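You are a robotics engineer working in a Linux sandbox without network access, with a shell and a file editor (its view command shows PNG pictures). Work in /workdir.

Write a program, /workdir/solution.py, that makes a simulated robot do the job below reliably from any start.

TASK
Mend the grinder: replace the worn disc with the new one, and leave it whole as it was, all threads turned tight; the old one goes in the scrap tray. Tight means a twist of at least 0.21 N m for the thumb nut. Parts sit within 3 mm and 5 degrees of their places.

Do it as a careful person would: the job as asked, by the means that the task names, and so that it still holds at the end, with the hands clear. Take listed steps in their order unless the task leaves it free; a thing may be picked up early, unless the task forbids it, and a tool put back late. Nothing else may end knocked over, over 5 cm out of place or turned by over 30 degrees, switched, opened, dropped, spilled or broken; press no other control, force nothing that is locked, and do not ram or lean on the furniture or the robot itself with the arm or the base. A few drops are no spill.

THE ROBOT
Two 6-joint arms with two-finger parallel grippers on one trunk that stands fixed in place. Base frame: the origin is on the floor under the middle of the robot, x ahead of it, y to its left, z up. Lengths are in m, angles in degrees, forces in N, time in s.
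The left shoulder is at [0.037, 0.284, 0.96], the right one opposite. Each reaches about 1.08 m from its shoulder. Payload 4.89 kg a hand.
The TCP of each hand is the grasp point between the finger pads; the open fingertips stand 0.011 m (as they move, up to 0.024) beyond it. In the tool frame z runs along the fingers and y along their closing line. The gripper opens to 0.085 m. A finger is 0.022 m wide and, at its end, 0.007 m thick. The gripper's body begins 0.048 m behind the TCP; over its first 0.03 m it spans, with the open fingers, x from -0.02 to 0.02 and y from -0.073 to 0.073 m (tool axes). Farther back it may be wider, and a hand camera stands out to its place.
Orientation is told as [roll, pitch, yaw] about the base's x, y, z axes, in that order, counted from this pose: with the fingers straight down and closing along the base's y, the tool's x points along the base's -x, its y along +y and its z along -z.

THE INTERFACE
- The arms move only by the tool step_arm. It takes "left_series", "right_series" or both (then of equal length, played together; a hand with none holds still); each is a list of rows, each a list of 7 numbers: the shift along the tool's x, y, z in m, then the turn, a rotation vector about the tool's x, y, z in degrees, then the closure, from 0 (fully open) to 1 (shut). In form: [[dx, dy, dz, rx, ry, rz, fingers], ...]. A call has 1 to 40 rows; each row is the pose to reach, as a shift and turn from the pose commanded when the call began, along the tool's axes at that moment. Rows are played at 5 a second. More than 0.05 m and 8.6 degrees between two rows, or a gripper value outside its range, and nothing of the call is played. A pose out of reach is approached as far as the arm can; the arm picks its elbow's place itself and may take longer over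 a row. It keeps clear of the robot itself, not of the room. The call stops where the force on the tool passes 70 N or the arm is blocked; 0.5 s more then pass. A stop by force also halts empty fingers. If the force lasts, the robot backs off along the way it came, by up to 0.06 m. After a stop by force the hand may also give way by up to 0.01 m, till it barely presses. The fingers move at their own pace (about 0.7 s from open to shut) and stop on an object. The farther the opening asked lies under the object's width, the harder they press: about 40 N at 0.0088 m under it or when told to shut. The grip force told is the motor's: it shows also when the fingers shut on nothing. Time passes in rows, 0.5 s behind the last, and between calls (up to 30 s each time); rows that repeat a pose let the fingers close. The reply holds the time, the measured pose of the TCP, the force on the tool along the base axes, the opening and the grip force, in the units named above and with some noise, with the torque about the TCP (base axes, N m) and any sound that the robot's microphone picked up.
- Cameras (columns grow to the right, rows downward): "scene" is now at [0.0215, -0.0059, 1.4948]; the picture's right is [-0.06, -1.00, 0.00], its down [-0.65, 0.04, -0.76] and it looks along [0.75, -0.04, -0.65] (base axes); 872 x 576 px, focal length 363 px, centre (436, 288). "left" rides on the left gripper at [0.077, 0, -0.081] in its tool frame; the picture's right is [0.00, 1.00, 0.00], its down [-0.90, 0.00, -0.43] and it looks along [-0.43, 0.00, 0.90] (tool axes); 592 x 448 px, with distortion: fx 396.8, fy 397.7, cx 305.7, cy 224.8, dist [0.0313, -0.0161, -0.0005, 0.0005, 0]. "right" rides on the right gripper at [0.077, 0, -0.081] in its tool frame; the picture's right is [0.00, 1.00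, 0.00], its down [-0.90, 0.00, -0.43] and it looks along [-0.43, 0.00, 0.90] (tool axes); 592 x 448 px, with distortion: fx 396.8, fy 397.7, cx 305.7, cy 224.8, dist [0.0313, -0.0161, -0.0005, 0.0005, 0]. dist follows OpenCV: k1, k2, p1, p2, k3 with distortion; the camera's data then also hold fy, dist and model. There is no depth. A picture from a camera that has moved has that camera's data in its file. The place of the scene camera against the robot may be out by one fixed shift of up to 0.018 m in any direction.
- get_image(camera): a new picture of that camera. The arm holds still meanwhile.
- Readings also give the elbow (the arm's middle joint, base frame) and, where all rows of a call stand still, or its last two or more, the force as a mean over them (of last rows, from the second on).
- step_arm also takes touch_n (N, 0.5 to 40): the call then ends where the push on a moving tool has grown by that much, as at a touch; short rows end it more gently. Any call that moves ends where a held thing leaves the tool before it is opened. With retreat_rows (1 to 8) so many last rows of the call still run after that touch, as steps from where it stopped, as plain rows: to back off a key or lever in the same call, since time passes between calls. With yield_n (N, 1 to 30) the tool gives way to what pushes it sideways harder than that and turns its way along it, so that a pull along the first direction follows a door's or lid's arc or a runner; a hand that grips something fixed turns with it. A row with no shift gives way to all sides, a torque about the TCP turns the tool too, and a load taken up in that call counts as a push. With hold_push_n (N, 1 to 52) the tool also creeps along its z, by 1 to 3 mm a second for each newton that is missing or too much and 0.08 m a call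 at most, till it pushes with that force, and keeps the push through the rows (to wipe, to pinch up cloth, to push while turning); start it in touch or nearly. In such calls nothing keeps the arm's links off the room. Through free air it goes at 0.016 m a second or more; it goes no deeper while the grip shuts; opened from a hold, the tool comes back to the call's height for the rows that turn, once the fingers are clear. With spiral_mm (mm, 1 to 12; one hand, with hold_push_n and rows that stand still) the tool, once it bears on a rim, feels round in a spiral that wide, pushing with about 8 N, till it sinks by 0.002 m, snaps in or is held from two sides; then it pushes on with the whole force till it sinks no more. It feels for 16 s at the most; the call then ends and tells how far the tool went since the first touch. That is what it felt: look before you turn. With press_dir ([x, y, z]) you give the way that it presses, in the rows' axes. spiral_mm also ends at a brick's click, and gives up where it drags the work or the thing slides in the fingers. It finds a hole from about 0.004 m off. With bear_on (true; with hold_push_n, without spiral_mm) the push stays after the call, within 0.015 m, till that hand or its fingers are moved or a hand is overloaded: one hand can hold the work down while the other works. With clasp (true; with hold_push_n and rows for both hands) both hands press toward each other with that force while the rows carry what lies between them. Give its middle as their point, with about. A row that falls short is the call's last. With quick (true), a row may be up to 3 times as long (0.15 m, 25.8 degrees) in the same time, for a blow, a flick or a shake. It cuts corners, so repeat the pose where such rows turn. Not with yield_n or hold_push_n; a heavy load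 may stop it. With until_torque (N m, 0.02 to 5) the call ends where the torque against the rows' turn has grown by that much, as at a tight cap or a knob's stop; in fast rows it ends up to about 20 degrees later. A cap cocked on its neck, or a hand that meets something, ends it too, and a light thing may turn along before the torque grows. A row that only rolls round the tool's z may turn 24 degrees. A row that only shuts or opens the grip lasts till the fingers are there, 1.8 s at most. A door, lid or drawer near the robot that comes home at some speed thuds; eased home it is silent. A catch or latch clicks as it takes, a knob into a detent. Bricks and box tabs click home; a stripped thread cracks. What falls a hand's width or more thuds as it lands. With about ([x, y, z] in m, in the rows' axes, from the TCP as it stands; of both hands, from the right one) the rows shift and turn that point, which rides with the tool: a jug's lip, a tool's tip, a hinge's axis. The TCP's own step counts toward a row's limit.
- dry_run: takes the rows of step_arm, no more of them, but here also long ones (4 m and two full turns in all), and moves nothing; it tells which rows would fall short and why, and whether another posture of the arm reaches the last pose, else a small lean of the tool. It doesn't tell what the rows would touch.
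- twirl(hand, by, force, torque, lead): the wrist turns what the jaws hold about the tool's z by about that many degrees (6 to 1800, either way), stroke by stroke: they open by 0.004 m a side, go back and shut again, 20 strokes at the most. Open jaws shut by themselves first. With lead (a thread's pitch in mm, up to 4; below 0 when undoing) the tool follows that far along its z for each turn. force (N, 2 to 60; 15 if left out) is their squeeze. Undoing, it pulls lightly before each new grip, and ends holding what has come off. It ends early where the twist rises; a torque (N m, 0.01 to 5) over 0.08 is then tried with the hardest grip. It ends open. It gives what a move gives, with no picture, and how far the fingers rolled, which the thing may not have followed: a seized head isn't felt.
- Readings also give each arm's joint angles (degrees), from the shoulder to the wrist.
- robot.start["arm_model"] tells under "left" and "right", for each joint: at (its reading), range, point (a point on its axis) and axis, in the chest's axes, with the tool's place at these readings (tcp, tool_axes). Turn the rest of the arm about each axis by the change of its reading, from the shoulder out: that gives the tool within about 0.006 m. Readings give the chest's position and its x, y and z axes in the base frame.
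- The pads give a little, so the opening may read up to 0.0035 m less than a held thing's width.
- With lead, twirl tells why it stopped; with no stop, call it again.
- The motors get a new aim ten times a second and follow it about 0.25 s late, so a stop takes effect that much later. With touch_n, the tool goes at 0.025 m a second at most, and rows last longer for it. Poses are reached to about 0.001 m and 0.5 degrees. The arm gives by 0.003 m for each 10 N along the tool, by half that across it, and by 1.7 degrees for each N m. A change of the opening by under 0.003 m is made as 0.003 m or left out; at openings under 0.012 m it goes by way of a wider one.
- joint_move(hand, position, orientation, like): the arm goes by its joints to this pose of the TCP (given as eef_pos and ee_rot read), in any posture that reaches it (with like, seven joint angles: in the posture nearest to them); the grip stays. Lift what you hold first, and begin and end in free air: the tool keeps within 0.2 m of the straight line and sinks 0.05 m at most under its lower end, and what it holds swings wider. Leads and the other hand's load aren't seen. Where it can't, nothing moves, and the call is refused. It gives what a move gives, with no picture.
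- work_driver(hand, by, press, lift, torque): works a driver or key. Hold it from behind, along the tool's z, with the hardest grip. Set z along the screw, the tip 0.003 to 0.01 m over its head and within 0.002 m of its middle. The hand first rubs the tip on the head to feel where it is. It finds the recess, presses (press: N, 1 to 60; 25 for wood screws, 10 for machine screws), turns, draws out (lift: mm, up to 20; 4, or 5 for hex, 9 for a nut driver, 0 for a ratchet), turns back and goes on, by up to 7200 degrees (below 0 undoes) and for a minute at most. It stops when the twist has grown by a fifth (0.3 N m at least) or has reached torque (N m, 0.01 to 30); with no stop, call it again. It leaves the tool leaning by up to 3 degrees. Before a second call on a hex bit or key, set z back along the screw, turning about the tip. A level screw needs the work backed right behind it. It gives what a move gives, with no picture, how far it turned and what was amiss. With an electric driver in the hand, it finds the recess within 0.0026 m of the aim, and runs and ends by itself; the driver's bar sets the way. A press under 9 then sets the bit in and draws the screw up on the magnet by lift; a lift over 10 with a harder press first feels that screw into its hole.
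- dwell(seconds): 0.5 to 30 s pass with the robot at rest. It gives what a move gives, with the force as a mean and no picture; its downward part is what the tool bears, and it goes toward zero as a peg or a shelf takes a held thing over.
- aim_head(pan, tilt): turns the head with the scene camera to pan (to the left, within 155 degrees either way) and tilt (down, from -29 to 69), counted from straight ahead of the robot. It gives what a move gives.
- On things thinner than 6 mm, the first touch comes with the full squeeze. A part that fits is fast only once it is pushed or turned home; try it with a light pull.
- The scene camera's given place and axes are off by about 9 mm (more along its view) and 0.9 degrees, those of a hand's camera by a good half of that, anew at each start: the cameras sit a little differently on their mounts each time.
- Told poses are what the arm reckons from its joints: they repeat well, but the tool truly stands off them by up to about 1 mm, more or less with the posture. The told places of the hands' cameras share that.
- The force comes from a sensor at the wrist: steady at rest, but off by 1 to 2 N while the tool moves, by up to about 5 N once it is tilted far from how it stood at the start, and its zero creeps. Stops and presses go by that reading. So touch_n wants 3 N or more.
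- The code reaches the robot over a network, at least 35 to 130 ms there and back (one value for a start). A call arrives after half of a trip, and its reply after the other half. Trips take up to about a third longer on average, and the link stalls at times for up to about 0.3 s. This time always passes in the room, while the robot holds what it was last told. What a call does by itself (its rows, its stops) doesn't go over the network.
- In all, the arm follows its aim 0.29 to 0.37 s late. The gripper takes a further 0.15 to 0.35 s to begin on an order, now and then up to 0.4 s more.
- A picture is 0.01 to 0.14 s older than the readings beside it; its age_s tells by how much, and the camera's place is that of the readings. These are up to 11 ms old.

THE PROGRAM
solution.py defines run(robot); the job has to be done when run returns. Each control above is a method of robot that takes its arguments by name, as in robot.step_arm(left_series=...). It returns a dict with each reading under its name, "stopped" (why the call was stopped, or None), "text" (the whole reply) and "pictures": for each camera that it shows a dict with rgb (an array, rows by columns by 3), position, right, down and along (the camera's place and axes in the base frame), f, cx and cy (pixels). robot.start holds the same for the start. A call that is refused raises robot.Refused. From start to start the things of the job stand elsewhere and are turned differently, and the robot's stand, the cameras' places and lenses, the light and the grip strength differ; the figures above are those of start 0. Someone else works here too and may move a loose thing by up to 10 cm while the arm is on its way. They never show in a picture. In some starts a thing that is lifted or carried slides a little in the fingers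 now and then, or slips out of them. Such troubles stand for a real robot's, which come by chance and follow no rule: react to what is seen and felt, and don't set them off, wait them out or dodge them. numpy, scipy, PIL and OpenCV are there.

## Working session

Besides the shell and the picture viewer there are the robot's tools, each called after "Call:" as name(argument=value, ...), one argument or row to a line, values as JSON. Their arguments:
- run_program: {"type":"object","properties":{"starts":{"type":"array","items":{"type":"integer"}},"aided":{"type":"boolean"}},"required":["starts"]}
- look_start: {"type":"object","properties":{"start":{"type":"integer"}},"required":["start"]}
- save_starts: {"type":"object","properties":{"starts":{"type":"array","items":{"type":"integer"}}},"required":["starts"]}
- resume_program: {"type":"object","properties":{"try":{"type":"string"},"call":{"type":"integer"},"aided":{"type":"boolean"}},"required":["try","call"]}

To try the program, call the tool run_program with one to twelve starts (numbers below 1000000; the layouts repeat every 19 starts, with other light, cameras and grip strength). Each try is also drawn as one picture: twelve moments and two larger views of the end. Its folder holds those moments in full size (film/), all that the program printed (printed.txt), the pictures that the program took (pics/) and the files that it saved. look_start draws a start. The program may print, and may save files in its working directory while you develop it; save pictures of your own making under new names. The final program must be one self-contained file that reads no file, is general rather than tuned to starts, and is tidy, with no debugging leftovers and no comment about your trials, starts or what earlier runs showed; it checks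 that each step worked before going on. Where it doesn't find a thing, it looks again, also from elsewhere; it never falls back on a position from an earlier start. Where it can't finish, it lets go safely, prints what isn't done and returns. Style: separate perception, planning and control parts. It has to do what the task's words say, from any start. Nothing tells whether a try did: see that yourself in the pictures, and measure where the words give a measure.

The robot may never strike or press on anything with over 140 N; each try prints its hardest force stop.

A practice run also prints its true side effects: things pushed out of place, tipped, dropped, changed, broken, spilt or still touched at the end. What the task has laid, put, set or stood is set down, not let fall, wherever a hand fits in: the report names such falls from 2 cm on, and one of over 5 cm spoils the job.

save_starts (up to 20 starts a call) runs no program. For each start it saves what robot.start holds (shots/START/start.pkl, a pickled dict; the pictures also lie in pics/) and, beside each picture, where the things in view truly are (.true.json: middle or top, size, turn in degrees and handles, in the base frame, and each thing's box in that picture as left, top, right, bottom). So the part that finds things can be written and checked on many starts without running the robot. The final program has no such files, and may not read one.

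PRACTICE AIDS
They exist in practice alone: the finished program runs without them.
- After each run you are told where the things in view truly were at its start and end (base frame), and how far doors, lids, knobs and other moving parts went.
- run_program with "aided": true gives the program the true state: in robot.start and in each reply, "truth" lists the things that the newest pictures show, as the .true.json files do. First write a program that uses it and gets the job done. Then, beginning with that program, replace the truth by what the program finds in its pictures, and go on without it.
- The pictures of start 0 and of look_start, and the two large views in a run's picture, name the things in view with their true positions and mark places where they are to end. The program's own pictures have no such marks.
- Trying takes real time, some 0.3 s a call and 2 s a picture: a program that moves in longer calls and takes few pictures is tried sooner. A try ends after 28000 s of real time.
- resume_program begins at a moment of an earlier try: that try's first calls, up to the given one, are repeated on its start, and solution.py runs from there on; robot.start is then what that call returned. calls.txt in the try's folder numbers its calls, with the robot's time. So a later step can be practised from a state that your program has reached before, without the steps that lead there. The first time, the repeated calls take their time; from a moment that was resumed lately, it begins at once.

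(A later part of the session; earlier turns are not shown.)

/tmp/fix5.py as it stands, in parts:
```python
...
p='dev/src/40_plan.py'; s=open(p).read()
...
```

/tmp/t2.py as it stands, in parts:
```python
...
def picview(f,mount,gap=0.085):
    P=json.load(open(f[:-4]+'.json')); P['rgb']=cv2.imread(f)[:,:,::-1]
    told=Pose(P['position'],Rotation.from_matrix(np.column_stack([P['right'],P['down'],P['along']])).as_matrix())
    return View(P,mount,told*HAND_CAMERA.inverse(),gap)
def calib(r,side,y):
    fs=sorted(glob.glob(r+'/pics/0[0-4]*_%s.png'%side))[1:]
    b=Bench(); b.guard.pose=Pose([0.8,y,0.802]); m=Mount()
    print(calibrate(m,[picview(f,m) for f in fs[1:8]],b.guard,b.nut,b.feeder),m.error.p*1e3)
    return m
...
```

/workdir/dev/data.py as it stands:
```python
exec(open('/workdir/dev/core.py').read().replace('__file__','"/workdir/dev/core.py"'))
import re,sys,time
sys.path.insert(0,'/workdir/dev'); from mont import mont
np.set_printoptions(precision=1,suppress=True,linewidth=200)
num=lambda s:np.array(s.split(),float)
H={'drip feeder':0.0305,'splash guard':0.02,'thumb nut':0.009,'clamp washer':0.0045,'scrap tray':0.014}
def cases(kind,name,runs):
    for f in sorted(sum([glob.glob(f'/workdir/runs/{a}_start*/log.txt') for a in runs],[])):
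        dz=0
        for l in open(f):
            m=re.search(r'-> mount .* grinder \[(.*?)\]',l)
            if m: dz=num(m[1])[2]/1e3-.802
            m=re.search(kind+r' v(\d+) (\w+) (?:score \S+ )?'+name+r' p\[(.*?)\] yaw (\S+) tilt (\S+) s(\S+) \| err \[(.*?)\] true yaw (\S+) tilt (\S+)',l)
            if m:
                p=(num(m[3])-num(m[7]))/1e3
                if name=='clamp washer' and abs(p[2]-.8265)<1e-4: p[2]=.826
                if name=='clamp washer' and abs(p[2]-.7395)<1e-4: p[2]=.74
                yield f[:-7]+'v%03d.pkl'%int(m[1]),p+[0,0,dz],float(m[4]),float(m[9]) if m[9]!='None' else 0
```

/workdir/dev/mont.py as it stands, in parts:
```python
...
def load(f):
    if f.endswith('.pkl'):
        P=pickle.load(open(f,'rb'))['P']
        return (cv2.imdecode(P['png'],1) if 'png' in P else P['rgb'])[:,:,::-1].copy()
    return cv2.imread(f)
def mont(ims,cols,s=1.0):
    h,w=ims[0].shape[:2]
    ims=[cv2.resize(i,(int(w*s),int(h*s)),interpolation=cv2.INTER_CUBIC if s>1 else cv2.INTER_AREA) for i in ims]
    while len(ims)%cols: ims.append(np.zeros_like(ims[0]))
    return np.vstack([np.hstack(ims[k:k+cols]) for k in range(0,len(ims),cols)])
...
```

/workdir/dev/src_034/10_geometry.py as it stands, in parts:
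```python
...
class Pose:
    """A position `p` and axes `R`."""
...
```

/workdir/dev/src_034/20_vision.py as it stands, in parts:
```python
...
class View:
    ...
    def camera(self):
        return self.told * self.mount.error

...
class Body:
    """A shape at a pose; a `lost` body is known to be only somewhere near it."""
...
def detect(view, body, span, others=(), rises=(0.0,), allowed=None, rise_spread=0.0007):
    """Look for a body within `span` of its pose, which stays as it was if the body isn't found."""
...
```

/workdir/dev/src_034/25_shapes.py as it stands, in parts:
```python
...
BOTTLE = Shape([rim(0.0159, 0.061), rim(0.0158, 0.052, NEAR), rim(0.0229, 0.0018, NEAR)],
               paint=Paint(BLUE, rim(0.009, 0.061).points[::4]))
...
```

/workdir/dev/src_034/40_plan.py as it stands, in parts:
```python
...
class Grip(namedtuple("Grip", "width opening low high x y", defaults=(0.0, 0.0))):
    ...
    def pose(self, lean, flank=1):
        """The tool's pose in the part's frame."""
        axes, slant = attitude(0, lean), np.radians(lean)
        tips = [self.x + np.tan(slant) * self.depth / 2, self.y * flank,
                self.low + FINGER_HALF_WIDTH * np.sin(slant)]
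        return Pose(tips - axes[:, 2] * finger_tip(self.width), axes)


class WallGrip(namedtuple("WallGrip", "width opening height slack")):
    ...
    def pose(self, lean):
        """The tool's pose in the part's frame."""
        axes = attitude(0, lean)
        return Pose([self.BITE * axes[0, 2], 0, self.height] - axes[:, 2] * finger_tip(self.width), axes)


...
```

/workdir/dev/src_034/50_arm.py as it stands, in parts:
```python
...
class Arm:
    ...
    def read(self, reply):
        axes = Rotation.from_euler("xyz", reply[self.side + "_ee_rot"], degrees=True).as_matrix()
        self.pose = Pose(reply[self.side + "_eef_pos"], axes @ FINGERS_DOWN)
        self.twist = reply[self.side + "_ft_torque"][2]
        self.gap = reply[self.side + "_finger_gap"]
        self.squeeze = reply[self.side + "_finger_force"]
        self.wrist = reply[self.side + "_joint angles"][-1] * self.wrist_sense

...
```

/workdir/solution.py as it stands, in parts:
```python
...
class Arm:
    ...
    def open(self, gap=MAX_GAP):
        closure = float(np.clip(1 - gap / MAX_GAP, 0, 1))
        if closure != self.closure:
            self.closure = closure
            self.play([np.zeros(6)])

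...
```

Call:
run_program(
  starts=[300,301,302,303,304,305,306,307,308,309,310,311],
)

```text
start 300: the program ran to its end; ended at 857 s after 423 calls; force stops 0; side effects: none; picture: runs/034_start300/film.png
truly, at the start (base frame, m): new disc middle [0.822, 0.213, 0.752], turned 8.0 degrees; clamp washer middle [0.8, -0.05, 0.831], turned -90.0 degrees; splash guard middle [0.8, -0.05, 0.822], turned -90.0 degrees; drip feeder middle [0.865, -0.055, 0.89], turned -90.0 degrees; thumb nut middle [0.8, -0.05, 0.844], turned -90.0 degrees; worn disc middle [0.8, -0.05, 0.814], turned -90.0 degrees; lap scrap top [0.79, -0.296, 0.744], turned -83.0 degrees
truly, at the end (base frame, m): new disc middle [0.8, -0.05, 0.814], turned 11.0 degrees; clamp washer middle [0.8, -0.051, 0.831], turned -90.0 degrees; splash guard middle [0.801, -0.051, 0.822], turned -90.0 degrees; drip feeder middle [0.865, -0.055, 0.89], turned -90.0 degrees; thumb nut middle [0.8, -0.05, 0.844], turned -12.0 degrees; worn disc middle [0.79, -0.296, 0.756], turned -90.0 degrees; lap scrap top [0.79, -0.296, 0.744], turned -83.0 degrees
The thumb nut took a twist of 0.35 N m.
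The grinder is whole again with the new disc, and the worn one is in the scrap tray.

start 301: the program ran to its end; ended at 878 s after 445 calls; force stops 0; side effects: none; picture: runs/034_start301/film.png
truly, at the start (base frame, m): new disc middle [0.738, 0.263, 0.752], turned 172.0 degrees; clamp washer middle [0.8, 0.0, 0.831], turned -90.0 degrees; splash guard middle [0.8, 0.0, 0.822], turned -90.0 degrees; drip feeder middle [0.865, -0.005, 0.89], turned -90.0 degrees; thumb nut middle [0.8, 0.0, 0.844], turned -90.0 degrees; worn disc middle [0.8, 0.0, 0.814], turned -90.0 degrees; lap scrap top [0.829, -0.279, 0.744], turned -75.0 degrees; scrap tray middle [0.829, -0.279, 0.754], turned -75.0 degrees
truly, at the end (base frame, m): new disc middle [0.8, -0.001, 0.814], turned 158.0 degrees; clamp washer middle [0.8, -0.001, 0.831], turned -88.0 degrees; splash guard middle [0.801, 0.001, 0.822], turned -90.0 degrees; drip feeder middle [0.865, -0.005, 0.89], turned -90.0 degrees; thumb nut middle [0.8, 0.0, 0.844], turned -13.0 degrees; worn disc middle [0.83, -0.279, 0.756], turned -67.0 degrees; lap scrap top [0.829, -0.279, 0.744], turned -75.0 degrees
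Trying again: the clamp washer has been moved.
The thumb nut took a twist of 0.36 N m.
The grinder is whole again with the new disc, and the worn one is in the scrap tray.

start 302: the program ran to its end; ended at 888 s after 411 calls; force stops 0; side effects: none; picture: runs/034_start302/film.png
truly, at the start (base frame, m): new disc middle [0.948, 0.338, 0.752], turned 155.0 degrees; clamp washer middle [0.8, 0.1, 0.831], turned -90.0 degrees; splash guard middle [0.8, 0.1, 0.822], turned -90.0 degrees; drip feeder middle [0.865, 0.095, 0.89], turned -90.0 degrees; thumb nut middle [0.8, 0.1, 0.844], turned -90.0 degrees; worn disc middle [0.8, 0.1, 0.814], turned -90.0 degrees; lap scrap top [0.747, -0.132, 0.744], turned -101.0 degrees; scrap tray middle [0.747, -0.132, 0.754], turned -101.0 degrees
truly, at the end (base frame, m): new disc middle [0.8, 0.1, 0.814], turned 158.0 degrees; clamp washer middle [0.8, 0.1, 0.831], turned -94.0 degrees; splash guard middle [0.8, 0.1, 0.822], turned -90.0 degrees; drip feeder middle [0.865, 0.095, 0.89], turned -90.0 degrees; thumb nut middle [0.8, 0.1, 0.844], turned 24.0 degrees; worn disc middle [0.748, -0.132, 0.756], turned -105.0 degrees; lap scrap top [0.747, -0.132, 0.744], turned -101.0 degrees
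The thumb nut took a twist of 0.43 N m.
The grinder is whole again with the new disc, and the worn one is in the scrap tray.

start 303: the program ran to its end; ended at 842 s after 424 calls; force stops 0; side effects: none; picture: runs/034_start303/film.png
truly, at the start (base frame, m): new disc middle [0.75, 0.291, 0.752], turned -101.0 degrees; clamp washer middle [0.8, 0.0, 0.831], turned -90.0 degrees; splash guard middle [0.8, 0.0, 0.822], turned -90.0 degrees; drip feeder middle [0.865, -0.005, 0.89], turned -90.0 degrees; thumb nut middle [0.8, 0.0, 0.844], turned -90.0 degrees; worn disc middle [0.8, 0.0, 0.814], turned -90.0 degrees; lap scrap top [0.818, -0.249, 0.744], turned -87.0 degrees; scrap tray middle [0.818, -0.249, 0.754], turned -87.0 degrees
truly, at the end (base frame, m): new disc middle [0.801, 0.0, 0.814], turned -104.0 degrees; clamp washer middle [0.8, 0.0, 0.831], turned -90.0 degrees; splash guard middle [0.801, -0.001, 0.822], turned -91.0 degrees; drip feeder middle [0.865, -0.005, 0.89], turned -90.0 degrees; thumb nut middle [0.8, 0.0, 0.844], turned -14.0 degrees; worn disc middle [0.819, -0.249, 0.756], turned -90.0 degrees; lap scrap top [0.818, -0.249, 0.744], turned -87.0 degrees
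The thumb nut took a twist of 0.37 N m.
The grinder is whole again with the new disc, and the worn one is in the scrap tray.

start 304: the program ran to its end; ended at 897 s after 443 calls; force stops 0; side effects: none; picture: runs/034_start304/film.png
truly, at the start (base frame, m): new disc middle [0.762, 0.191, 0.752], turned 129.0 degrees; clamp washer middle [0.8, 0.0, 0.831], turned -90.0 degrees; splash guard middle [0.8, 0.0, 0.822], turned -90.0 degrees; drip feeder middle [0.865, -0.005, 0.89], turned -90.0 degrees; thumb nut middle [0.8, 0.0, 0.844], turned -90.0 degrees; worn disc middle [0.8, 0.0, 0.814], turned -90.0 degrees; lap scrap top [0.774, -0.21, 0.744], turned -105.0 degrees; scrap tray middle [0.774, -0.21, 0.754], turned -105.0 degrees
truly, at the end (base frame, m): new disc middle [0.799, 0.0, 0.814], turned 128.0 degrees; clamp washer middle [0.799, 0.0, 0.831], turned -90.0 degrees; splash guard middle [0.799, 0.0, 0.822], turned -90.0 degrees; drip feeder middle [0.865, -0.005, 0.89], turned -90.0 degrees; thumb nut middle [0.8, 0.0, 0.844], turned 31.0 degrees; worn disc middle [0.773, -0.21, 0.756], turned -105.0 degrees; lap scrap top [0.774, -0.21, 0.744], turned -105.0 degrees
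The thumb nut took a twist of 0.36 N m.
The grinder is whole again with the new disc, and the worn one is in the scrap tray.

start 305: the program ran to its end; ended at 838 s after 409 calls; force stops 0; side effects: none; picture: runs/034_start305/film.png
truly, at the start (base frame, m): new disc middle [0.852, 0.293, 0.752], turned 137.0 degrees; clamp washer middle [0.85, 0.1, 0.831], turned -90.0 degrees; splash guard middle [0.85, 0.1, 0.822], turned -90.0 degrees; drip feeder middle [0.915, 0.095, 0.89], turned -90.0 degrees; thumb nut middle [0.85, 0.1, 0.844], turned -90.0 degrees; worn disc middle [0.85, 0.1, 0.814], turned -90.0 degrees; lap scrap top [0.866, -0.145, 0.744], turned -100.0 degrees
truly, at the end (base frame, m): new disc middle [0.85, 0.099, 0.814], turned 137.0 degrees; clamp washer middle [0.85, 0.1, 0.831], turned -90.0 degrees; splash guard middle [0.851, 0.1, 0.822], turned -90.0 degrees; drip feeder middle [0.915, 0.095, 0.89], turned -90.0 degrees; thumb nut middle [0.85, 0.1, 0.844], turned 21.0 degrees; worn disc middle [0.866, -0.144, 0.756], turned -103.0 degrees; lap scrap top [0.866, -0.145, 0.744], turned -100.0 degrees
Trying again: the thumb nut has been moved.
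The thumb nut took a twist of 0.48 N m.
The grinder is whole again with the new disc, and the worn one is in the scrap tray.

start 306: the program ran to its end; ended at 847 s after 406 calls; force stops 0; side effects: none; picture: runs/034_start306/film.png
truly, at the start (base frame, m): new disc middle [0.919, 0.297, 0.752], turned 93.0 degrees; clamp washer middle [0.85, 0.1, 0.831], turned -90.0 degrees; splash guard middle [0.85, 0.1, 0.822], turned -90.0 degrees; drip feeder middle [0.915, 0.095, 0.89], turned -90.0 degrees; thumb nut middle [0.85, 0.1, 0.844], turned -90.0 degrees; worn disc middle [0.85, 0.1, 0.814], turned -90.0 degrees; lap scrap top [0.804, -0.114, 0.744], turned -83.0 degrees; scrap tray middle [0.804, -0.114, 0.754], turned -83.0 degrees
truly, at the end (base frame, m): new disc middle [0.85, 0.1, 0.814], turned 94.0 degrees; clamp washer middle [0.85, 0.1, 0.831], turned -90.0 degrees; splash guard middle [0.851, 0.1, 0.822], turned -90.0 degrees; drip feeder middle [0.915, 0.095, 0.89], turned -90.0 degrees; thumb nut middle [0.85, 0.1, 0.844], turned 24.0 degrees; worn disc middle [0.805, -0.112, 0.756], turned -90.0 degrees; lap scrap top [0.804, -0.114, 0.744], turned -83.0 degrees
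The thumb nut took a twist of 0.37 N m.
The grinder is whole again with the new disc, and the worn one is in the scrap tray.

start 307: the program ran to its end; ended at 820 s after 401 calls; force stops 0; side effects: none; picture: runs/034_start307/film.png
truly, at the start (base frame, m): new disc middle [0.787, 0.329, 0.752], turned -133.0 degrees; clamp washer middle [0.8, 0.05, 0.831], turned -90.0 degrees; splash guard middle [0.8, 0.05, 0.822], turned -90.0 degrees; drip feeder middle [0.865, 0.045, 0.89], turned -90.0 degrees; thumb nut middle [0.8, 0.05, 0.844], turned -90.0 degrees; worn disc middle [0.8, 0.05, 0.814], turned -90.0 degrees; lap scrap top [0.713, -0.196, 0.744], turned -81.0 degrees; scrap tray middle [0.713, -0.196, 0.754], turned -81.0 degrees
truly, at the end (base frame, m): new disc middle [0.8, 0.05, 0.814], turned -133.0 degrees; clamp washer middle [0.8, 0.05, 0.831], turned -90.0 degrees; splash guard middle [0.8, 0.05, 0.822], turned -90.0 degrees; drip feeder middle [0.865, 0.045, 0.89], turned -90.0 degrees; thumb nut middle [0.8, 0.05, 0.844], turned 26.0 degrees; worn disc middle [0.713, -0.197, 0.756], turned -93.0 degrees; lap scrap top [0.713, -0.196, 0.744], turned -81.0 degrees
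The thumb nut took a twist of 0.43 N m.
The grinder is whole again with the new disc, and the worn one is in the scrap tray.

start 308: the program ran to its end; ended at 872 s after 428 calls; force stops 0; side effects: none; picture: runs/034_start308/film.png
truly, at the start (base frame, m): new disc middle [0.824, 0.188, 0.752], turned 104.0 degrees; clamp washer middle [0.8, 0.0, 0.831], turned -90.0 degrees; splash guard middle [0.8, 0.0, 0.822], turned -90.0 degrees; drip feeder middle [0.865, -0.005, 0.89], turned -90.0 degrees; thumb nut middle [0.8, 0.0, 0.844], turned -90.0 degrees; worn disc middle [0.8, 0.0, 0.814], turned -90.0 degrees; lap scrap top [0.867, -0.197, 0.744], turned -83.0 degrees
truly, at the end (base frame, m): new disc middle [0.8, 0.0, 0.814], turned 105.0 degrees; clamp washer middle [0.8, -0.001, 0.831], turned -90.0 degrees; splash guard middle [0.801, 0.0, 0.822], turned -90.0 degrees; drip feeder middle [0.865, -0.005, 0.89], turned -90.0 degrees; thumb nut middle [0.8, 0.0, 0.844], turned -14.0 degrees; worn disc middle [0.868, -0.197, 0.756], turned -90.0 degrees; lap scrap top [0.867, -0.197, 0.744], turned -83.0 degrees
The thumb nut took a twist of 0.37 N m.
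The grinder is whole again with the new disc, and the worn one is in the scrap tray.

start 309: the program ran to its end; ended at 967 s after 477 calls; force stops 0; side effects: none; picture: runs/034_start309/film.png
truly, at the start (base frame, m): new disc middle [0.865, 0.21, 0.752], turned -22.0 degrees; clamp washer middle [0.8, 0.0, 0.831], turned -90.0 degrees; splash guard middle [0.8, 0.0, 0.822], turned -90.0 degrees; drip feeder middle [0.865, -0.005, 0.89], turned -90.0 degrees; thumb nut middle [0.8, 0.0, 0.844], turned -90.0 degrees; worn disc middle [0.8, 0.0, 0.814], turned -90.0 degrees; lap scrap top [0.783, -0.276, 0.744], turned -69.0 degrees; scrap tray middle [0.783, -0.276, 0.754], turned -69.0 degrees
truly, at the end (base frame, m): new disc middle [0.8, -0.001, 0.814], turned -23.0 degrees; clamp washer middle [0.8, -0.001, 0.831], turned -90.0 degrees; splash guard middle [0.8, 0.0, 0.822], turned -90.0 degrees; drip feeder middle [0.865, -0.005, 0.89], turned -90.0 degrees; thumb nut middle [0.8, 0.0, 0.844], turned -15.0 degrees; worn disc middle [0.784, -0.276, 0.756], turned -66.0 degrees; lap scrap top [0.783, -0.276, 0.744], turned -69.0 degrees
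The thumb nut took a twist of 0.41 N m.
Trying again: the splash guard isn't in the fingers.
Trying again: the drip feeder isn't in the fingers.
The grinder is whole again with the new disc, and the worn one is in the scrap tray.

start 310: the program ran to its end; ended at 921 s after 466 calls; force stops 0; side effects: none; picture: runs/034_start310/film.png
truly, at the start (base frame, m): new disc middle [0.86, 0.219, 0.752], turned -39.0 degrees; clamp washer middle [0.8, 0.0, 0.831], turned -90.0 degrees; splash guard middle [0.8, 0.0, 0.822], turned -90.0 degrees; drip feeder middle [0.865, -0.005, 0.89], turned -90.0 degrees; thumb nut middle [0.8, 0.0, 0.844], turned -90.0 degrees; worn disc middle [0.8, 0.0, 0.814], turned -90.0 degrees; lap scrap top [0.761, -0.218, 0.744], turned -81.0 degrees; scrap tray middle [0.761, -0.218, 0.754], turned -81.0 degrees
truly, at the end (base frame, m): new disc middle [0.8, -0.001, 0.814], turned -39.0 degrees; splash guard middle [0.8, -0.001, 0.822], turned -79.0 degrees; drip feeder middle [0.865, -0.006, 0.89], turned -90.0 degrees; thumb nut middle [0.8, 0.0, 0.844], turned -21.0 degrees; worn disc middle [0.762, -0.218, 0.756], turned -90.0 degrees; lap scrap top [0.761, -0.218, 0.744], turned -81.0 degrees
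Trying again: the thumb nut isn't in the fingers.
The thumb nut took a twist of 0.43 N m.
Trying again: the splash guard isn't in the fingers.
Trying again: the splash guard isn't in the fingers.
The grinder is whole again with the new disc, and the worn one is in the scrap tray.

start 311: the program ran to its end; ended at 849 s after 410 calls; force stops 0; side effects: none; picture: runs/034_start311/film.png
truly, at the start (base frame, m): new disc middle [0.807, 0.124, 0.752], turned 173.0 degrees; clamp washer middle [0.8, -0.1, 0.831], turned -90.0 degrees; splash guard middle [0.8, -0.1, 0.822], turned -90.0 degrees; drip feeder middle [0.865, -0.105, 0.89], turned -90.0 degrees; thumb nut middle [0.8, -0.1, 0.844], turned -90.0 degrees; worn disc middle [0.8, -0.1, 0.814], turned -90.0 degrees; lap scrap top [0.843, -0.335, 0.744], turned -76.0 degrees; scrap tray middle [0.843, -0.335, 0.754], turned -76.0 degrees
truly, at the end (base frame, m): new disc middle [0.8, -0.1, 0.814], turned 173.0 degrees; clamp washer middle [0.8, -0.1, 0.831], turned -90.0 degrees; splash guard middle [0.8, -0.1, 0.822], turned -97.0 degrees; drip feeder middle [0.865, -0.105, 0.89], turned -90.0 degrees; thumb nut middle [0.8, -0.1, 0.844], turned -15.0 degrees; worn disc middle [0.844, -0.335, 0.756], turned -75.0 degrees; lap scrap top [0.843, -0.335, 0.744], turned -76.0 degrees
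The thumb nut took a twist of 0.35 N m.
The grinder is whole again with the new disc, and the worn one is in the scrap tray.
```

```bash
cd /workdir && md5sum solution.py dev/cand_034.py && ls runs/034_start310 runs/034_start310/film | tr '\n' ' ' && python3 - <<'EOF'
import cv2,glob,sys,json,numpy as np
sys.path.insert(0,'dev'); from mont import mont
fs=[f for f in sorted(glob.glob('runs/034_start310/pics/*.png')) if 'scene' not in f]
keep=[]
for f in fs:
    P=json.load(open(f[:-4]+'.json')); d=np.array([0.8,0,0.835])-P['position']
    x,y,z=(d@np.array(P[k]) for k in ('right','down','along'))
    u,v=P['cx']+P['f']*x/z,P['cy']+P['f']*y/z
    if z>0.1 and z<0.3 and 90<u<500 and 90<v<360: keep.append((f,u,v,z))
ims=[]
for f,u,v,z in keep[-18:]:
    s=int(0.11/z*397); im=cv2.getRectSubPix(cv2.imread(f),(s,s),(u,v))
    ims.append(cv2.putText(cv2.resize(im[::-1,::-1].copy(),(240,240),interpolation=cv2.INTER_CUBIC),f.split('/')[-1][:-4],(4,16),0,0.5,(0,255,255),1))
cv2.imwrite('/tmp/m.png',mont(ims,6,1))
EOF
```

```text
35db565cca9044d2ffa8de43619d1f1d  solution.py
35db565cca9044d2ffa8de43619d1f1d  dev/cand_034.py
runs/034_start310: calls.txt film film.png pics printed.txt solution.py  runs/034_start310/film: 00_0s.png 01_29s.png 02_66s.png 03_95s.png 04_151s.png 05_230s.png 06_319s.png 07_438s.png 08_606s.png 09_710s.png 10_795s.png 11_921s.png 
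```

View /tmp/m.png

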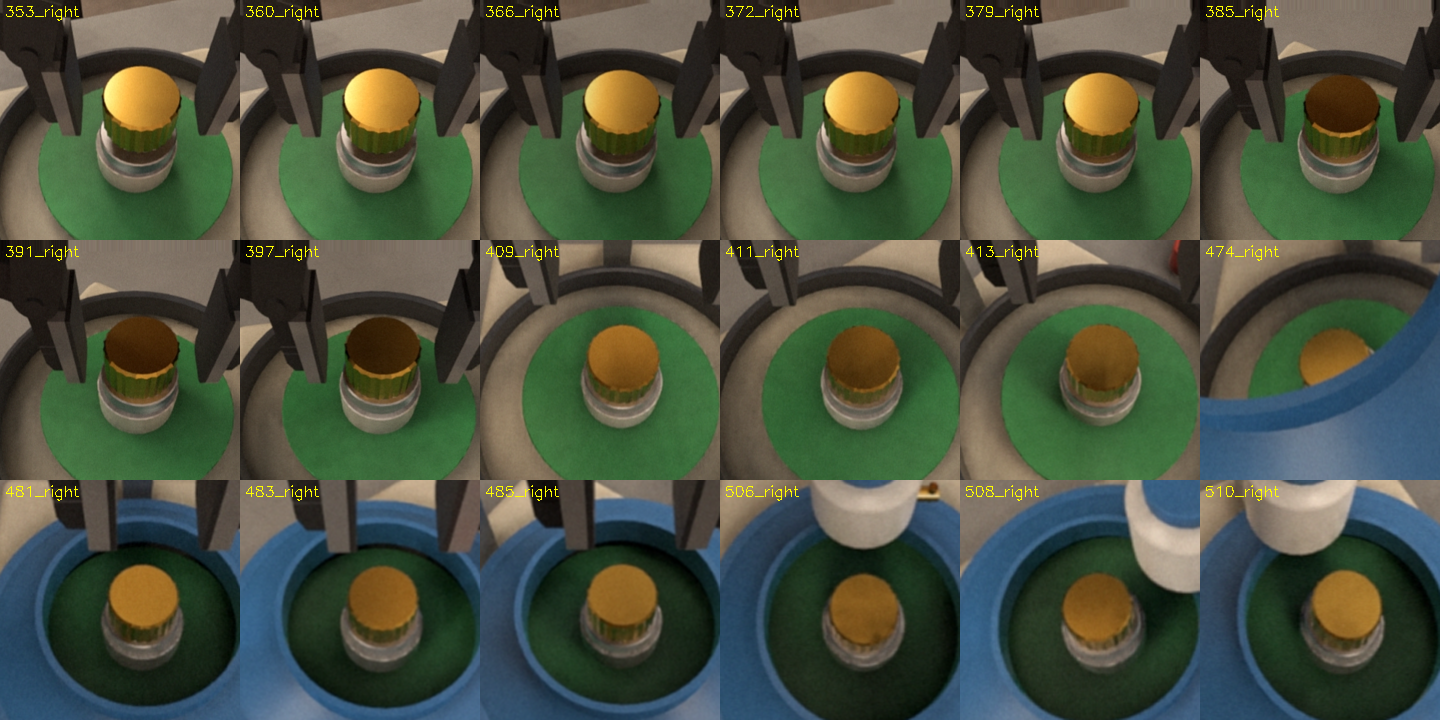

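View /workdir/runs/034_start310/film.png

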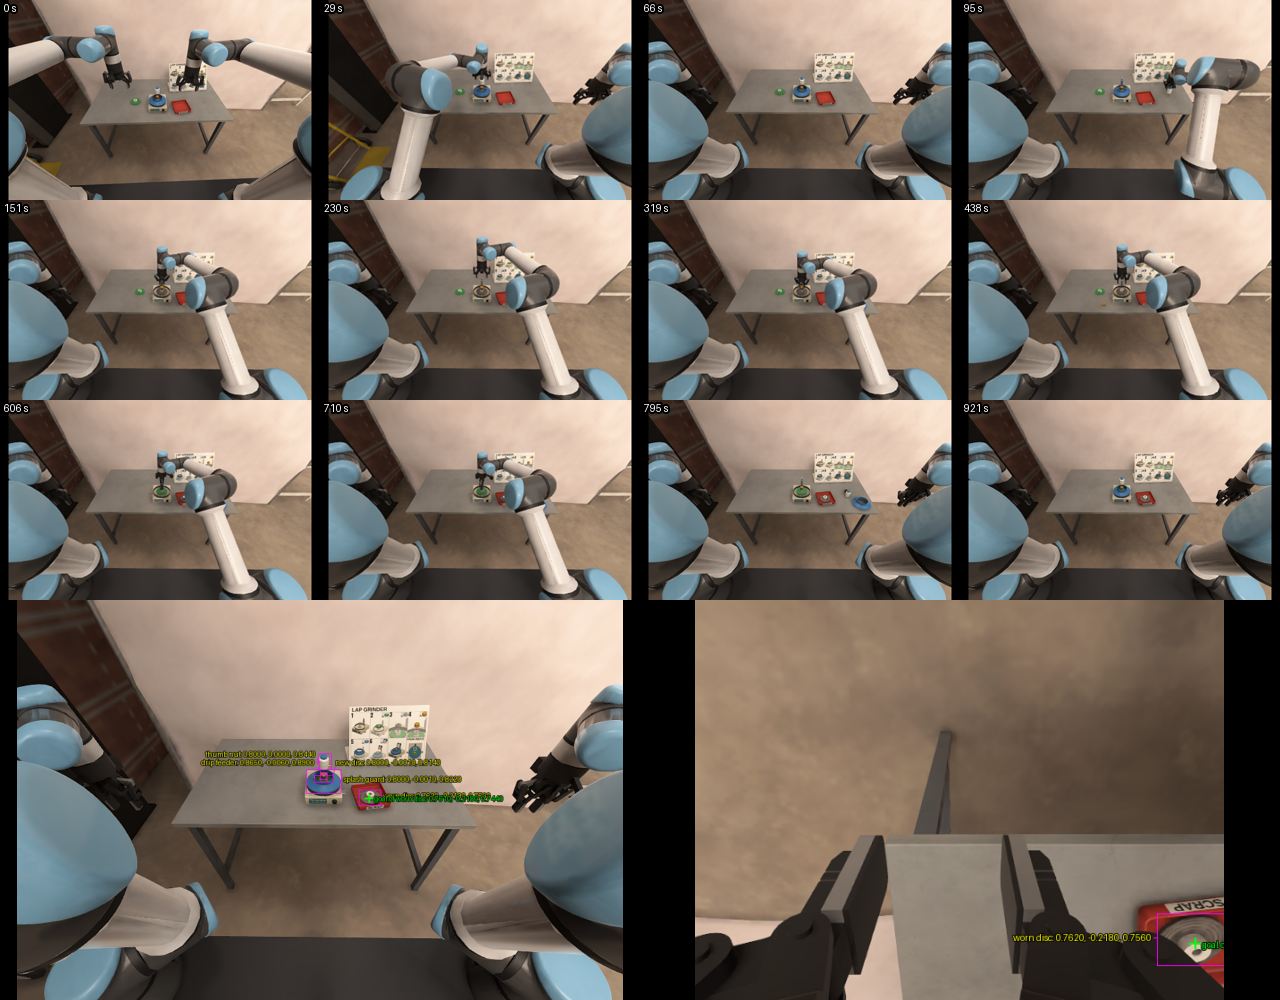

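Call:
run_program(
  starts=[217,312,313,314,315,316,317,318,319,320,321],
)

```text
start 217: the program ran to its end; ended at 837 s after 424 calls; force stops 0; side effects: none; picture: runs/035_start217/film.png
truly, at the start (base frame, m): new disc middle [0.693, 0.308, 0.752], turned 133.0 degrees; clamp washer middle [0.8, 0.05, 0.831], turned -90.0 degrees; splash guard middle [0.8, 0.05, 0.822], turned -90.0 degrees; drip feeder middle [0.865, 0.045, 0.89], turned -90.0 degrees; thumb nut middle [0.8, 0.05, 0.844], turned -90.0 degrees; worn disc middle [0.8, 0.05, 0.814], turned -90.0 degrees; lap scrap top [0.892, -0.159, 0.744], turned -63.0 degrees
truly, at the end (base frame, m): new disc middle [0.8, 0.05, 0.814], turned 131.0 degrees; clamp washer middle [0.8, 0.05, 0.831], turned -90.0 degrees; splash guard middle [0.801, 0.05, 0.822], turned -90.0 degrees; drip feeder middle [0.865, 0.045, 0.89], turned -90.0 degrees; thumb nut middle [0.8, 0.05, 0.844], turned -33.0 degrees; worn disc middle [0.891, -0.157, 0.756], turned -68.0 degrees; lap scrap top [0.892, -0.159, 0.744], turned -63.0 degrees
The thumb nut took a twist of 0.38 N m.
The grinder is whole again with the new disc, and the worn one is in the scrap tray.

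start 312: the program ran to its end; ended at 875 s after 429 calls; force stops 0; side effects: none; picture: runs/035_start312/film.png
truly, at the start (base frame, m): new disc middle [0.693, 0.309, 0.752], turned 133.0 degrees; clamp washer middle [0.8, 0.05, 0.831], turned -90.0 degrees; splash guard middle [0.8, 0.05, 0.822], turned -90.0 degrees; drip feeder middle [0.865, 0.045, 0.89], turned -90.0 degrees; thumb nut middle [0.8, 0.05, 0.844], turned -90.0 degrees; worn disc middle [0.8, 0.05, 0.814], turned -90.0 degrees; lap scrap top [0.892, -0.159, 0.744], turned -63.0 degrees
truly, at the end (base frame, m): new disc middle [0.8, 0.05, 0.814], turned 133.0 degrees; clamp washer middle [0.8, 0.05, 0.831], turned -90.0 degrees; splash guard middle [0.8, 0.05, 0.822], turned -90.0 degrees; drip feeder middle [0.865, 0.045, 0.89], turned -90.0 degrees; thumb nut middle [0.8, 0.05, 0.844], turned 26.0 degrees; worn disc middle [0.893, -0.159, 0.756], turned -68.0 degrees; lap scrap top [0.892, -0.159, 0.744], turned -63.0 degrees
Trying again: the worn disc isn't in the fingers.
The thumb nut took a twist of 0.40 N m.
The grinder is whole again with the new disc, and the worn one is in the scrap tray.

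start 313: the program ran to its end; ended at 857 s after 413 calls; force stops 0; side effects: none; picture: runs/035_start313/film.png
truly, at the start (base frame, m): new disc middle [0.787, 0.216, 0.752], turned -92.0 degrees; clamp washer middle [0.8, 0.0, 0.831], turned -90.0 degrees; splash guard middle [0.8, 0.0, 0.822], turned -90.0 degrees; drip feeder middle [0.865, -0.005, 0.89], turned -90.0 degrees; thumb nut middle [0.8, 0.0, 0.844], turned -90.0 degrees; worn disc middle [0.8, 0.0, 0.814], turned -90.0 degrees; lap scrap top [0.787, -0.262, 0.744], turned -110.0 degrees; scrap tray middle [0.787, -0.262, 0.754], turned -110.0 degrees
truly, at the end (base frame, m): new disc middle [0.8, -0.001, 0.814], turned -93.0 degrees; clamp washer middle [0.8, 0.0, 0.831], turned -90.0 degrees; splash guard middle [0.801, 0.0, 0.822], turned -92.0 degrees; drip feeder middle [0.865, -0.005, 0.89], turned -90.0 degrees; thumb nut middle [0.8, 0.0, 0.844], turned -76.0 degrees; worn disc middle [0.787, -0.262, 0.756], turned -105.0 degrees; lap scrap top [0.787, -0.262, 0.744], turned -110.0 degrees
The thumb nut took a twist of 0.36 N m.
The grinder is whole again with the new disc, and the worn one is in the scrap tray.

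start 314: the program ran to its end; ended at 828 s after 400 calls; force stops 0; side effects: none; picture: runs/035_start314/film.png
truly, at the start (base frame, m): new disc middle [0.829, 0.187, 0.752], turned -32.0 degrees; clamp washer middle [0.8, 0.0, 0.831], turned -90.0 degrees; splash guard middle [0.8, 0.0, 0.822], turned -90.0 degrees; drip feeder middle [0.865, -0.005, 0.89], turned -90.0 degrees; thumb nut middle [0.8, 0.0, 0.844], turned -90.0 degrees; worn disc middle [0.8, 0.0, 0.814], turned -90.0 degrees; lap scrap top [0.773, -0.22, 0.744], turned -77.0 degrees; scrap tray middle [0.773, -0.22, 0.754], turned -77.0 degrees
truly, at the end (base frame, m): new disc middle [0.8, 0.0, 0.814], turned -22.0 degrees; clamp washer middle [0.8, 0.0, 0.831], turned -90.0 degrees; splash guard middle [0.801, 0.0, 0.822], turned -90.0 degrees; drip feeder middle [0.865, -0.006, 0.89], turned -90.0 degrees; thumb nut middle [0.8, 0.0, 0.844], turned 27.0 degrees; worn disc middle [0.773, -0.221, 0.756], turned -67.0 degrees; lap scrap top [0.773, -0.22, 0.744], turned -77.0 degrees
The thumb nut took a twist of 0.51 N m.
The grinder is whole again with the new disc, and the worn one is in the scrap tray.

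start 315: the program ran to its end; ended at 850 s after 427 calls; force stops 0; side effects: none; picture: runs/035_start315/film.png
truly, at the start (base frame, m): new disc middle [0.849, 0.294, 0.752], turned 49.0 degrees; clamp washer middle [0.8, -0.05, 0.831], turned -90.0 degrees; splash guard middle [0.8, -0.05, 0.822], turned -90.0 degrees; drip feeder middle [0.865, -0.055, 0.89], turned -90.0 degrees; thumb nut middle [0.8, -0.05, 0.844], turned -90.0 degrees; worn disc middle [0.8, -0.05, 0.814], turned -90.0 degrees; lap scrap top [0.852, -0.322, 0.744], turned -105.0 degrees
truly, at the end (base frame, m): new disc middle [0.799, -0.05, 0.814], turned 50.0 degrees; clamp washer middle [0.8, -0.05, 0.831], turned -90.0 degrees; splash guard middle [0.801, -0.05, 0.822], turned -89.0 degrees; drip feeder middle [0.865, -0.056, 0.89], turned -90.0 degrees; thumb nut middle [0.8, -0.05, 0.844], turned -14.0 degrees; worn disc middle [0.852, -0.322, 0.756], turned -105.0 degrees; lap scrap top [0.852, -0.322, 0.744], turned -105.0 degrees
The thumb nut took a twist of 0.37 N m.
The grinder is whole again with the new disc, and the worn one is in the scrap tray.

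start 316: the program ran to its end; ended at 859 s after 422 calls; force stops 0; side effects: none; picture: runs/035_start316/film.png
truly, at the start (base frame, m): new disc middle [0.761, 0.145, 0.752], turned 39.0 degrees; clamp washer middle [0.8, -0.05, 0.831], turned -90.0 degrees; splash guard middle [0.8, -0.05, 0.822], turned -90.0 degrees; drip feeder middle [0.865, -0.055, 0.89], turned -90.0 degrees; thumb nut middle [0.8, -0.05, 0.844], turned -90.0 degrees; worn disc middle [0.8, -0.05, 0.814], turned -90.0 degrees; lap scrap top [0.744, -0.246, 0.744], turned -89.0 degrees; scrap tray middle [0.744, -0.246, 0.754], turned -89.0 degrees
truly, at the end (base frame, m): new disc middle [0.8, -0.051, 0.814], turned 38.0 degrees; clamp washer middle [0.8, -0.05, 0.831], turned -90.0 degrees; splash guard middle [0.8, -0.05, 0.822], turned -90.0 degrees; drip feeder middle [0.865, -0.055, 0.89], turned -90.0 degrees; thumb nut middle [0.8, -0.05, 0.844], turned -13.0 degrees; worn disc middle [0.747, -0.246, 0.756], turned -90.0 degrees; lap scrap top [0.744, -0.246, 0.744], turned -89.0 degrees
The thumb nut took a twist of 0.36 N m.
The grinder is whole again with the new disc, and the worn one is in the scrap tray.

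start 317: the program ran to its end; ended at 959 s after 469 calls; force stops 0; side effects: none; picture: runs/035_start317/film.png
truly, at the start (base frame, m): new disc middle [0.786, 0.321, 0.752], turned -39.0 degrees; clamp washer middle [0.8, 0.1, 0.831], turned -90.0 degrees; splash guard middle [0.8, 0.1, 0.822], turned -90.0 degrees; drip feeder middle [0.865, 0.095, 0.89], turned -90.0 degrees; thumb nut middle [0.8, 0.1, 0.844], turned -90.0 degrees; worn disc middle [0.8, 0.1, 0.814], turned -90.0 degrees; lap scrap top [0.734, -0.144, 0.744], turned -82.0 degrees; scrap tray middle [0.734, -0.144, 0.754], turned -82.0 degrees
truly, at the end (base frame, m): new disc middle [0.801, 0.1, 0.814], turned -40.0 degrees; clamp washer middle [0.8, 0.1, 0.831], turned -83.0 degrees; splash guard middle [0.8, 0.1, 0.822], turned -91.0 degrees; drip feeder middle [0.865, 0.095, 0.89], turned -90.0 degrees; thumb nut middle [0.8, 0.1, 0.844], turned 25.0 degrees; worn disc middle [0.734, -0.144, 0.756], turned -93.0 degrees; lap scrap top [0.734, -0.144, 0.744], turned -82.0 degrees
Trying again: the place for the clamp washer isn't clear.
The thumb nut took a twist of 0.40 N m.
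Trying again: the drip feeder isn't in the fingers.
The grinder is whole again with the new disc, and the worn one is in the scrap tray.

start 318: the program ran to its end; ended at 914 s after 455 calls; force stops 0; side effects: none; picture: runs/035_start318/film.png
truly, at the start (base frame, m): new disc middle [0.803, 0.165, 0.752], turned 157.0 degrees; clamp washer middle [0.8, 0.0, 0.831], turned -90.0 degrees; splash guard middle [0.8, 0.0, 0.822], turned -90.0 degrees; drip feeder middle [0.865, -0.005, 0.89], turned -90.0 degrees; thumb nut middle [0.8, 0.0, 0.844], turned -90.0 degrees; worn disc middle [0.8, 0.0, 0.814], turned -90.0 degrees; lap scrap top [0.837, -0.269, 0.744], turned -89.0 degrees
truly, at the end (base frame, m): new disc middle [0.8, 0.0, 0.814], turned 158.0 degrees; clamp washer middle [0.8, 0.0, 0.831], turned -90.0 degrees; splash guard middle [0.8, 0.0, 0.822], turned -93.0 degrees; drip feeder middle [0.865, -0.005, 0.89], turned -90.0 degrees; thumb nut middle [0.8, 0.0, 0.844], turned -16.0 degrees; worn disc middle [0.838, -0.27, 0.756], turned -90.0 degrees; lap scrap top [0.837, -0.269, 0.744], turned -89.0 degrees
Trying again: the new disc isn't in the fingers.
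The thumb nut took a twist of 0.49 N m.
The grinder is whole again with the new disc, and the worn one is in the scrap tray.

start 319: the program ran to its end; ended at 878 s after 420 calls; force stops 0; side effects: none; picture: runs/035_start319/film.png
truly, at the start (base frame, m): new disc middle [0.822, 0.213, 0.752], turned 8.0 degrees; clamp washer middle [0.8, -0.05, 0.831], turned -90.0 degrees; splash guard middle [0.8, -0.05, 0.822], turned -90.0 degrees; drip feeder middle [0.865, -0.055, 0.89], turned -90.0 degrees; thumb nut middle [0.8, -0.05, 0.844], turned -90.0 degrees; worn disc middle [0.8, -0.05, 0.814], turned -90.0 degrees; lap scrap top [0.79, -0.296, 0.744], turned -83.0 degrees; scrap tray middle [0.79, -0.296, 0.754], turned -83.0 degrees
truly, at the end (base frame, m): new disc middle [0.8, -0.051, 0.814], turned 21.0 degrees; clamp washer middle [0.8, -0.051, 0.831], turned -90.0 degrees; splash guard middle [0.801, -0.05, 0.822], turned -90.0 degrees; drip feeder middle [0.865, -0.056, 0.89], turned -90.0 degrees; thumb nut middle [0.8, -0.05, 0.844], turned -12.0 degrees; worn disc middle [0.791, -0.296, 0.756], turned -90.0 degrees; lap scrap top [0.79, -0.296, 0.744], turned -83.0 degrees
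The thumb nut took a twist of 0.36 N m.
The grinder is whole again with the new disc, and the worn one is in the scrap tray.

start 320: the program ran to its end; ended at 872 s after 429 calls; force stops 0; side effects: none; picture: runs/035_start320/film.png
truly, at the start (base frame, m): new disc middle [0.738, 0.263, 0.752], turned 172.0 degrees; clamp washer middle [0.8, 0.0, 0.831], turned -90.0 degrees; splash guard middle [0.8, 0.0, 0.822], turned -90.0 degrees; drip feeder middle [0.865, -0.005, 0.89], turned -90.0 degrees; thumb nut middle [0.8, 0.0, 0.844], turned -90.0 degrees; worn disc middle [0.8, 0.0, 0.814], turned -90.0 degrees; lap scrap top [0.829, -0.279, 0.744], turned -75.0 degrees
truly, at the end (base frame, m): new disc middle [0.799, 0.0, 0.814], turned 170.0 degrees; clamp washer middle [0.8, 0.0, 0.831], turned -90.0 degrees; splash guard middle [0.801, 0.001, 0.822], turned -89.0 degrees; drip feeder middle [0.865, -0.005, 0.89], turned -90.0 degrees; thumb nut middle [0.8, 0.0, 0.844], turned -15.0 degrees; worn disc middle [0.829, -0.279, 0.756], turned -74.0 degrees; lap scrap top [0.829, -0.279, 0.744], turned -75.0 degrees
The thumb nut took a twist of 0.36 N m.
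The grinder is whole again with the new disc, and the worn one is in the scrap tray.

start 321: the program ran to its end; ended at 835 s after 398 calls; force stops 0; side effects: none; picture: runs/035_start321/film.png
truly, at the start (base frame, m): new disc middle [0.948, 0.338, 0.752], turned 155.0 degrees; clamp washer middle [0.8, 0.1, 0.831], turned -90.0 degrees; splash guard middle [0.8, 0.1, 0.822], turned -90.0 degrees; drip feeder middle [0.865, 0.095, 0.89], turned -90.0 degrees; thumb nut middle [0.8, 0.1, 0.844], turned -90.0 degrees; worn disc middle [0.8, 0.1, 0.814], turned -90.0 degrees; lap scrap top [0.747, -0.132, 0.744], turned -101.0 degrees; scrap tray middle [0.747, -0.132, 0.754], turned -101.0 degrees
truly, at the end (base frame, m): new disc middle [0.8, 0.1, 0.814], turned 157.0 degrees; clamp washer middle [0.8, 0.1, 0.831], turned -90.0 degrees; splash guard middle [0.799, 0.1, 0.822], turned -91.0 degrees; drip feeder middle [0.865, 0.095, 0.89], turned -90.0 degrees; thumb nut middle [0.8, 0.1, 0.844], turned 23.0 degrees; worn disc middle [0.747, -0.131, 0.756], turned -105.0 degrees; lap scrap top [0.747, -0.132, 0.744], turned -101.0 degrees
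The thumb nut took a twist of 0.51 N m.
The grinder is whole again with the new disc, and the worn one is in the scrap tray.
```

```bash
cd /workdir && md5sum solution.py runs/035_start321/solution.py runs/034_start300/solution.py && cp solution.py dev/banked_035.py && python3 - <<'EOF'
import cv2,glob,sys,json,numpy as np
sys.path.insert(0,'dev'); from mont import mont
fs=sorted(glob.glob('runs/035_start317/pics/*.png'))
sc=[i for i,f in enumerate(fs) if 'scene' in f and int(f.split('/')[-1][:3])>150]
print([fs[i].split('/')[-1] for i in sc])
k=sc[0]; ims=[]
for f in fs[k-7:k+5]:
    P=json.load(open(f[:-4]+'.json'))
    ims.append(cv2.putText(cv2.resize(cv2.imread(f),(355,269),interpolation=cv2.INTER_AREA),f.split('/')[-1][:-4]+' '+str(np.round(np.array(P['position'])*1e3).astype(int).tolist()),(4,16),0,0.5,(0,255,255),1))
cv2.imwrite('/tmp/m.png',mont(ims,4,1))
EOF
```

```text
35db565cca9044d2ffa8de43619d1f1d  solution.py
35db565cca9044d2ffa8de43619d1f1d  runs/035_start321/solution.py
35db565cca9044d2ffa8de43619d1f1d  runs/034_start300/solution.py
['244_scene.png', '484_scene.png']
```

View /tmp/m.png

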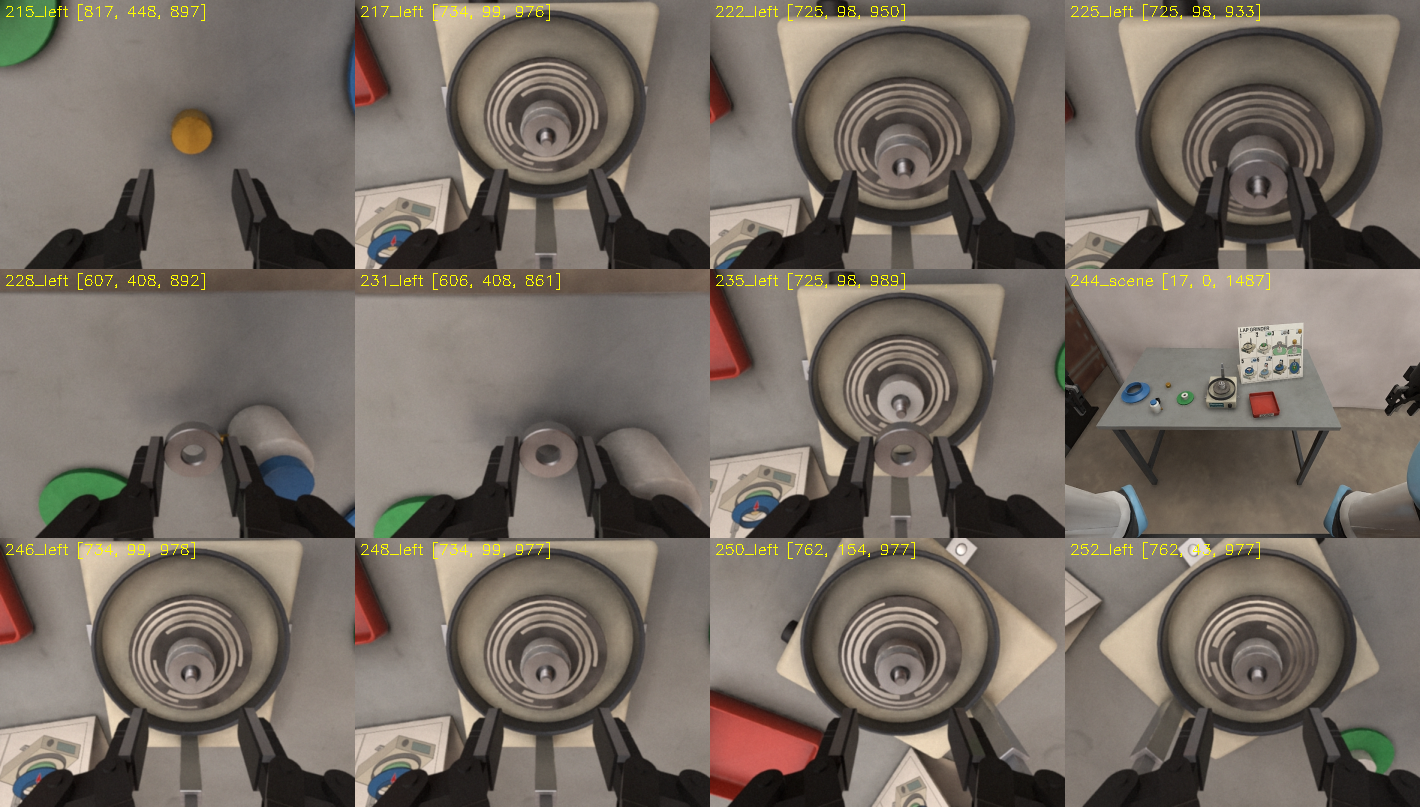

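```bash
cd /workdir && cat > /tmp/t15.py <<'EOF'
exec(open('/tmp/t2.py').read().split("if __name__")[0])
r='runs/035_start317'; m=calib(r,'left',0.1)
for f in sorted(glob.glob(r+'/pics/*_left.png')):
    n=int(f.split('/')[-1][:3])
    if not 45<n<275: continue
    v=picview(f,m,0.04)
    if v.camera.p[1]<0.3: continue
    b=Body(BOTTLE,Pose([0.72,0.45,0.74]))
    if detect(v,b,0.16) and b.support>0.7: print(n,b.pose.p*1e3,'%.2f'%b.support)
EOF
python3 /tmp/t15.py
```

```text
True [ -4.   -4.7 -14.2]
67 [743.  499.6 739.8] 0.96
90 [742.4 499.4 739.9] 0.94
```

```bash
cd /workdir && sed -i 's/if not 45<n<275/if not 90<n<483/' /tmp/t15.py && python3 /tmp/t15.py; cat runs/034_start3*/printed.txt runs/035_start*/printed.txt | sed 's/twist of .*/twist/' | sort | uniq -c; grep -l "isn't in the fingers" runs/03[45]_start*/printed.txt | tr '\n' ' '; grep -ho 'twist of [0-9.]*' runs/03[45]_start*/printed.txt | sort | sed -n '1p;$p'
```

```text
True [ -4.   -4.7 -14.2]
451 [700.2 462.1 739.7] 0.93
453 [700.3 462.  739.7] 0.97
456 [700.  462.3 739.7] 0.91
458 [700.1 462.1 739.7] 0.98
460 [700.2 462.2 739.7] 0.83
463 [700.5 461.9 739.9] 0.95
466 [700.2 462.3 739.9] 0.96
468 [700.2 462.3 739.9] 0.96
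472 [699.8 462.3 739.8] 0.86
475 [699.7 462.6 740.1] 0.91
     23 The grinder is whole again with the new disc, and the worn one is in the scrap tray.
     23 The thumb nut took a twist
      1 Trying again: the clamp washer has been moved.
      2 Trying again: the drip feeder isn't in the fingers.
      1 Trying again: the new disc isn't in the fingers.
      1 Trying again: the place for the clamp washer isn't clear.
      3 Trying again: the splash guard isn't in the fingers.
      1 Trying again: the thumb nut has been moved.
      1 Trying again: the thumb nut isn't in the fingers.
      1 Trying again: the worn disc isn't in the fingers.
runs/034_start309/printed.txt runs/034_start310/printed.txt runs/035_start312/printed.txt runs/035_start317/printed.txt runs/035_start318/printed.txt twist of 0.35
twist of 0.51
```

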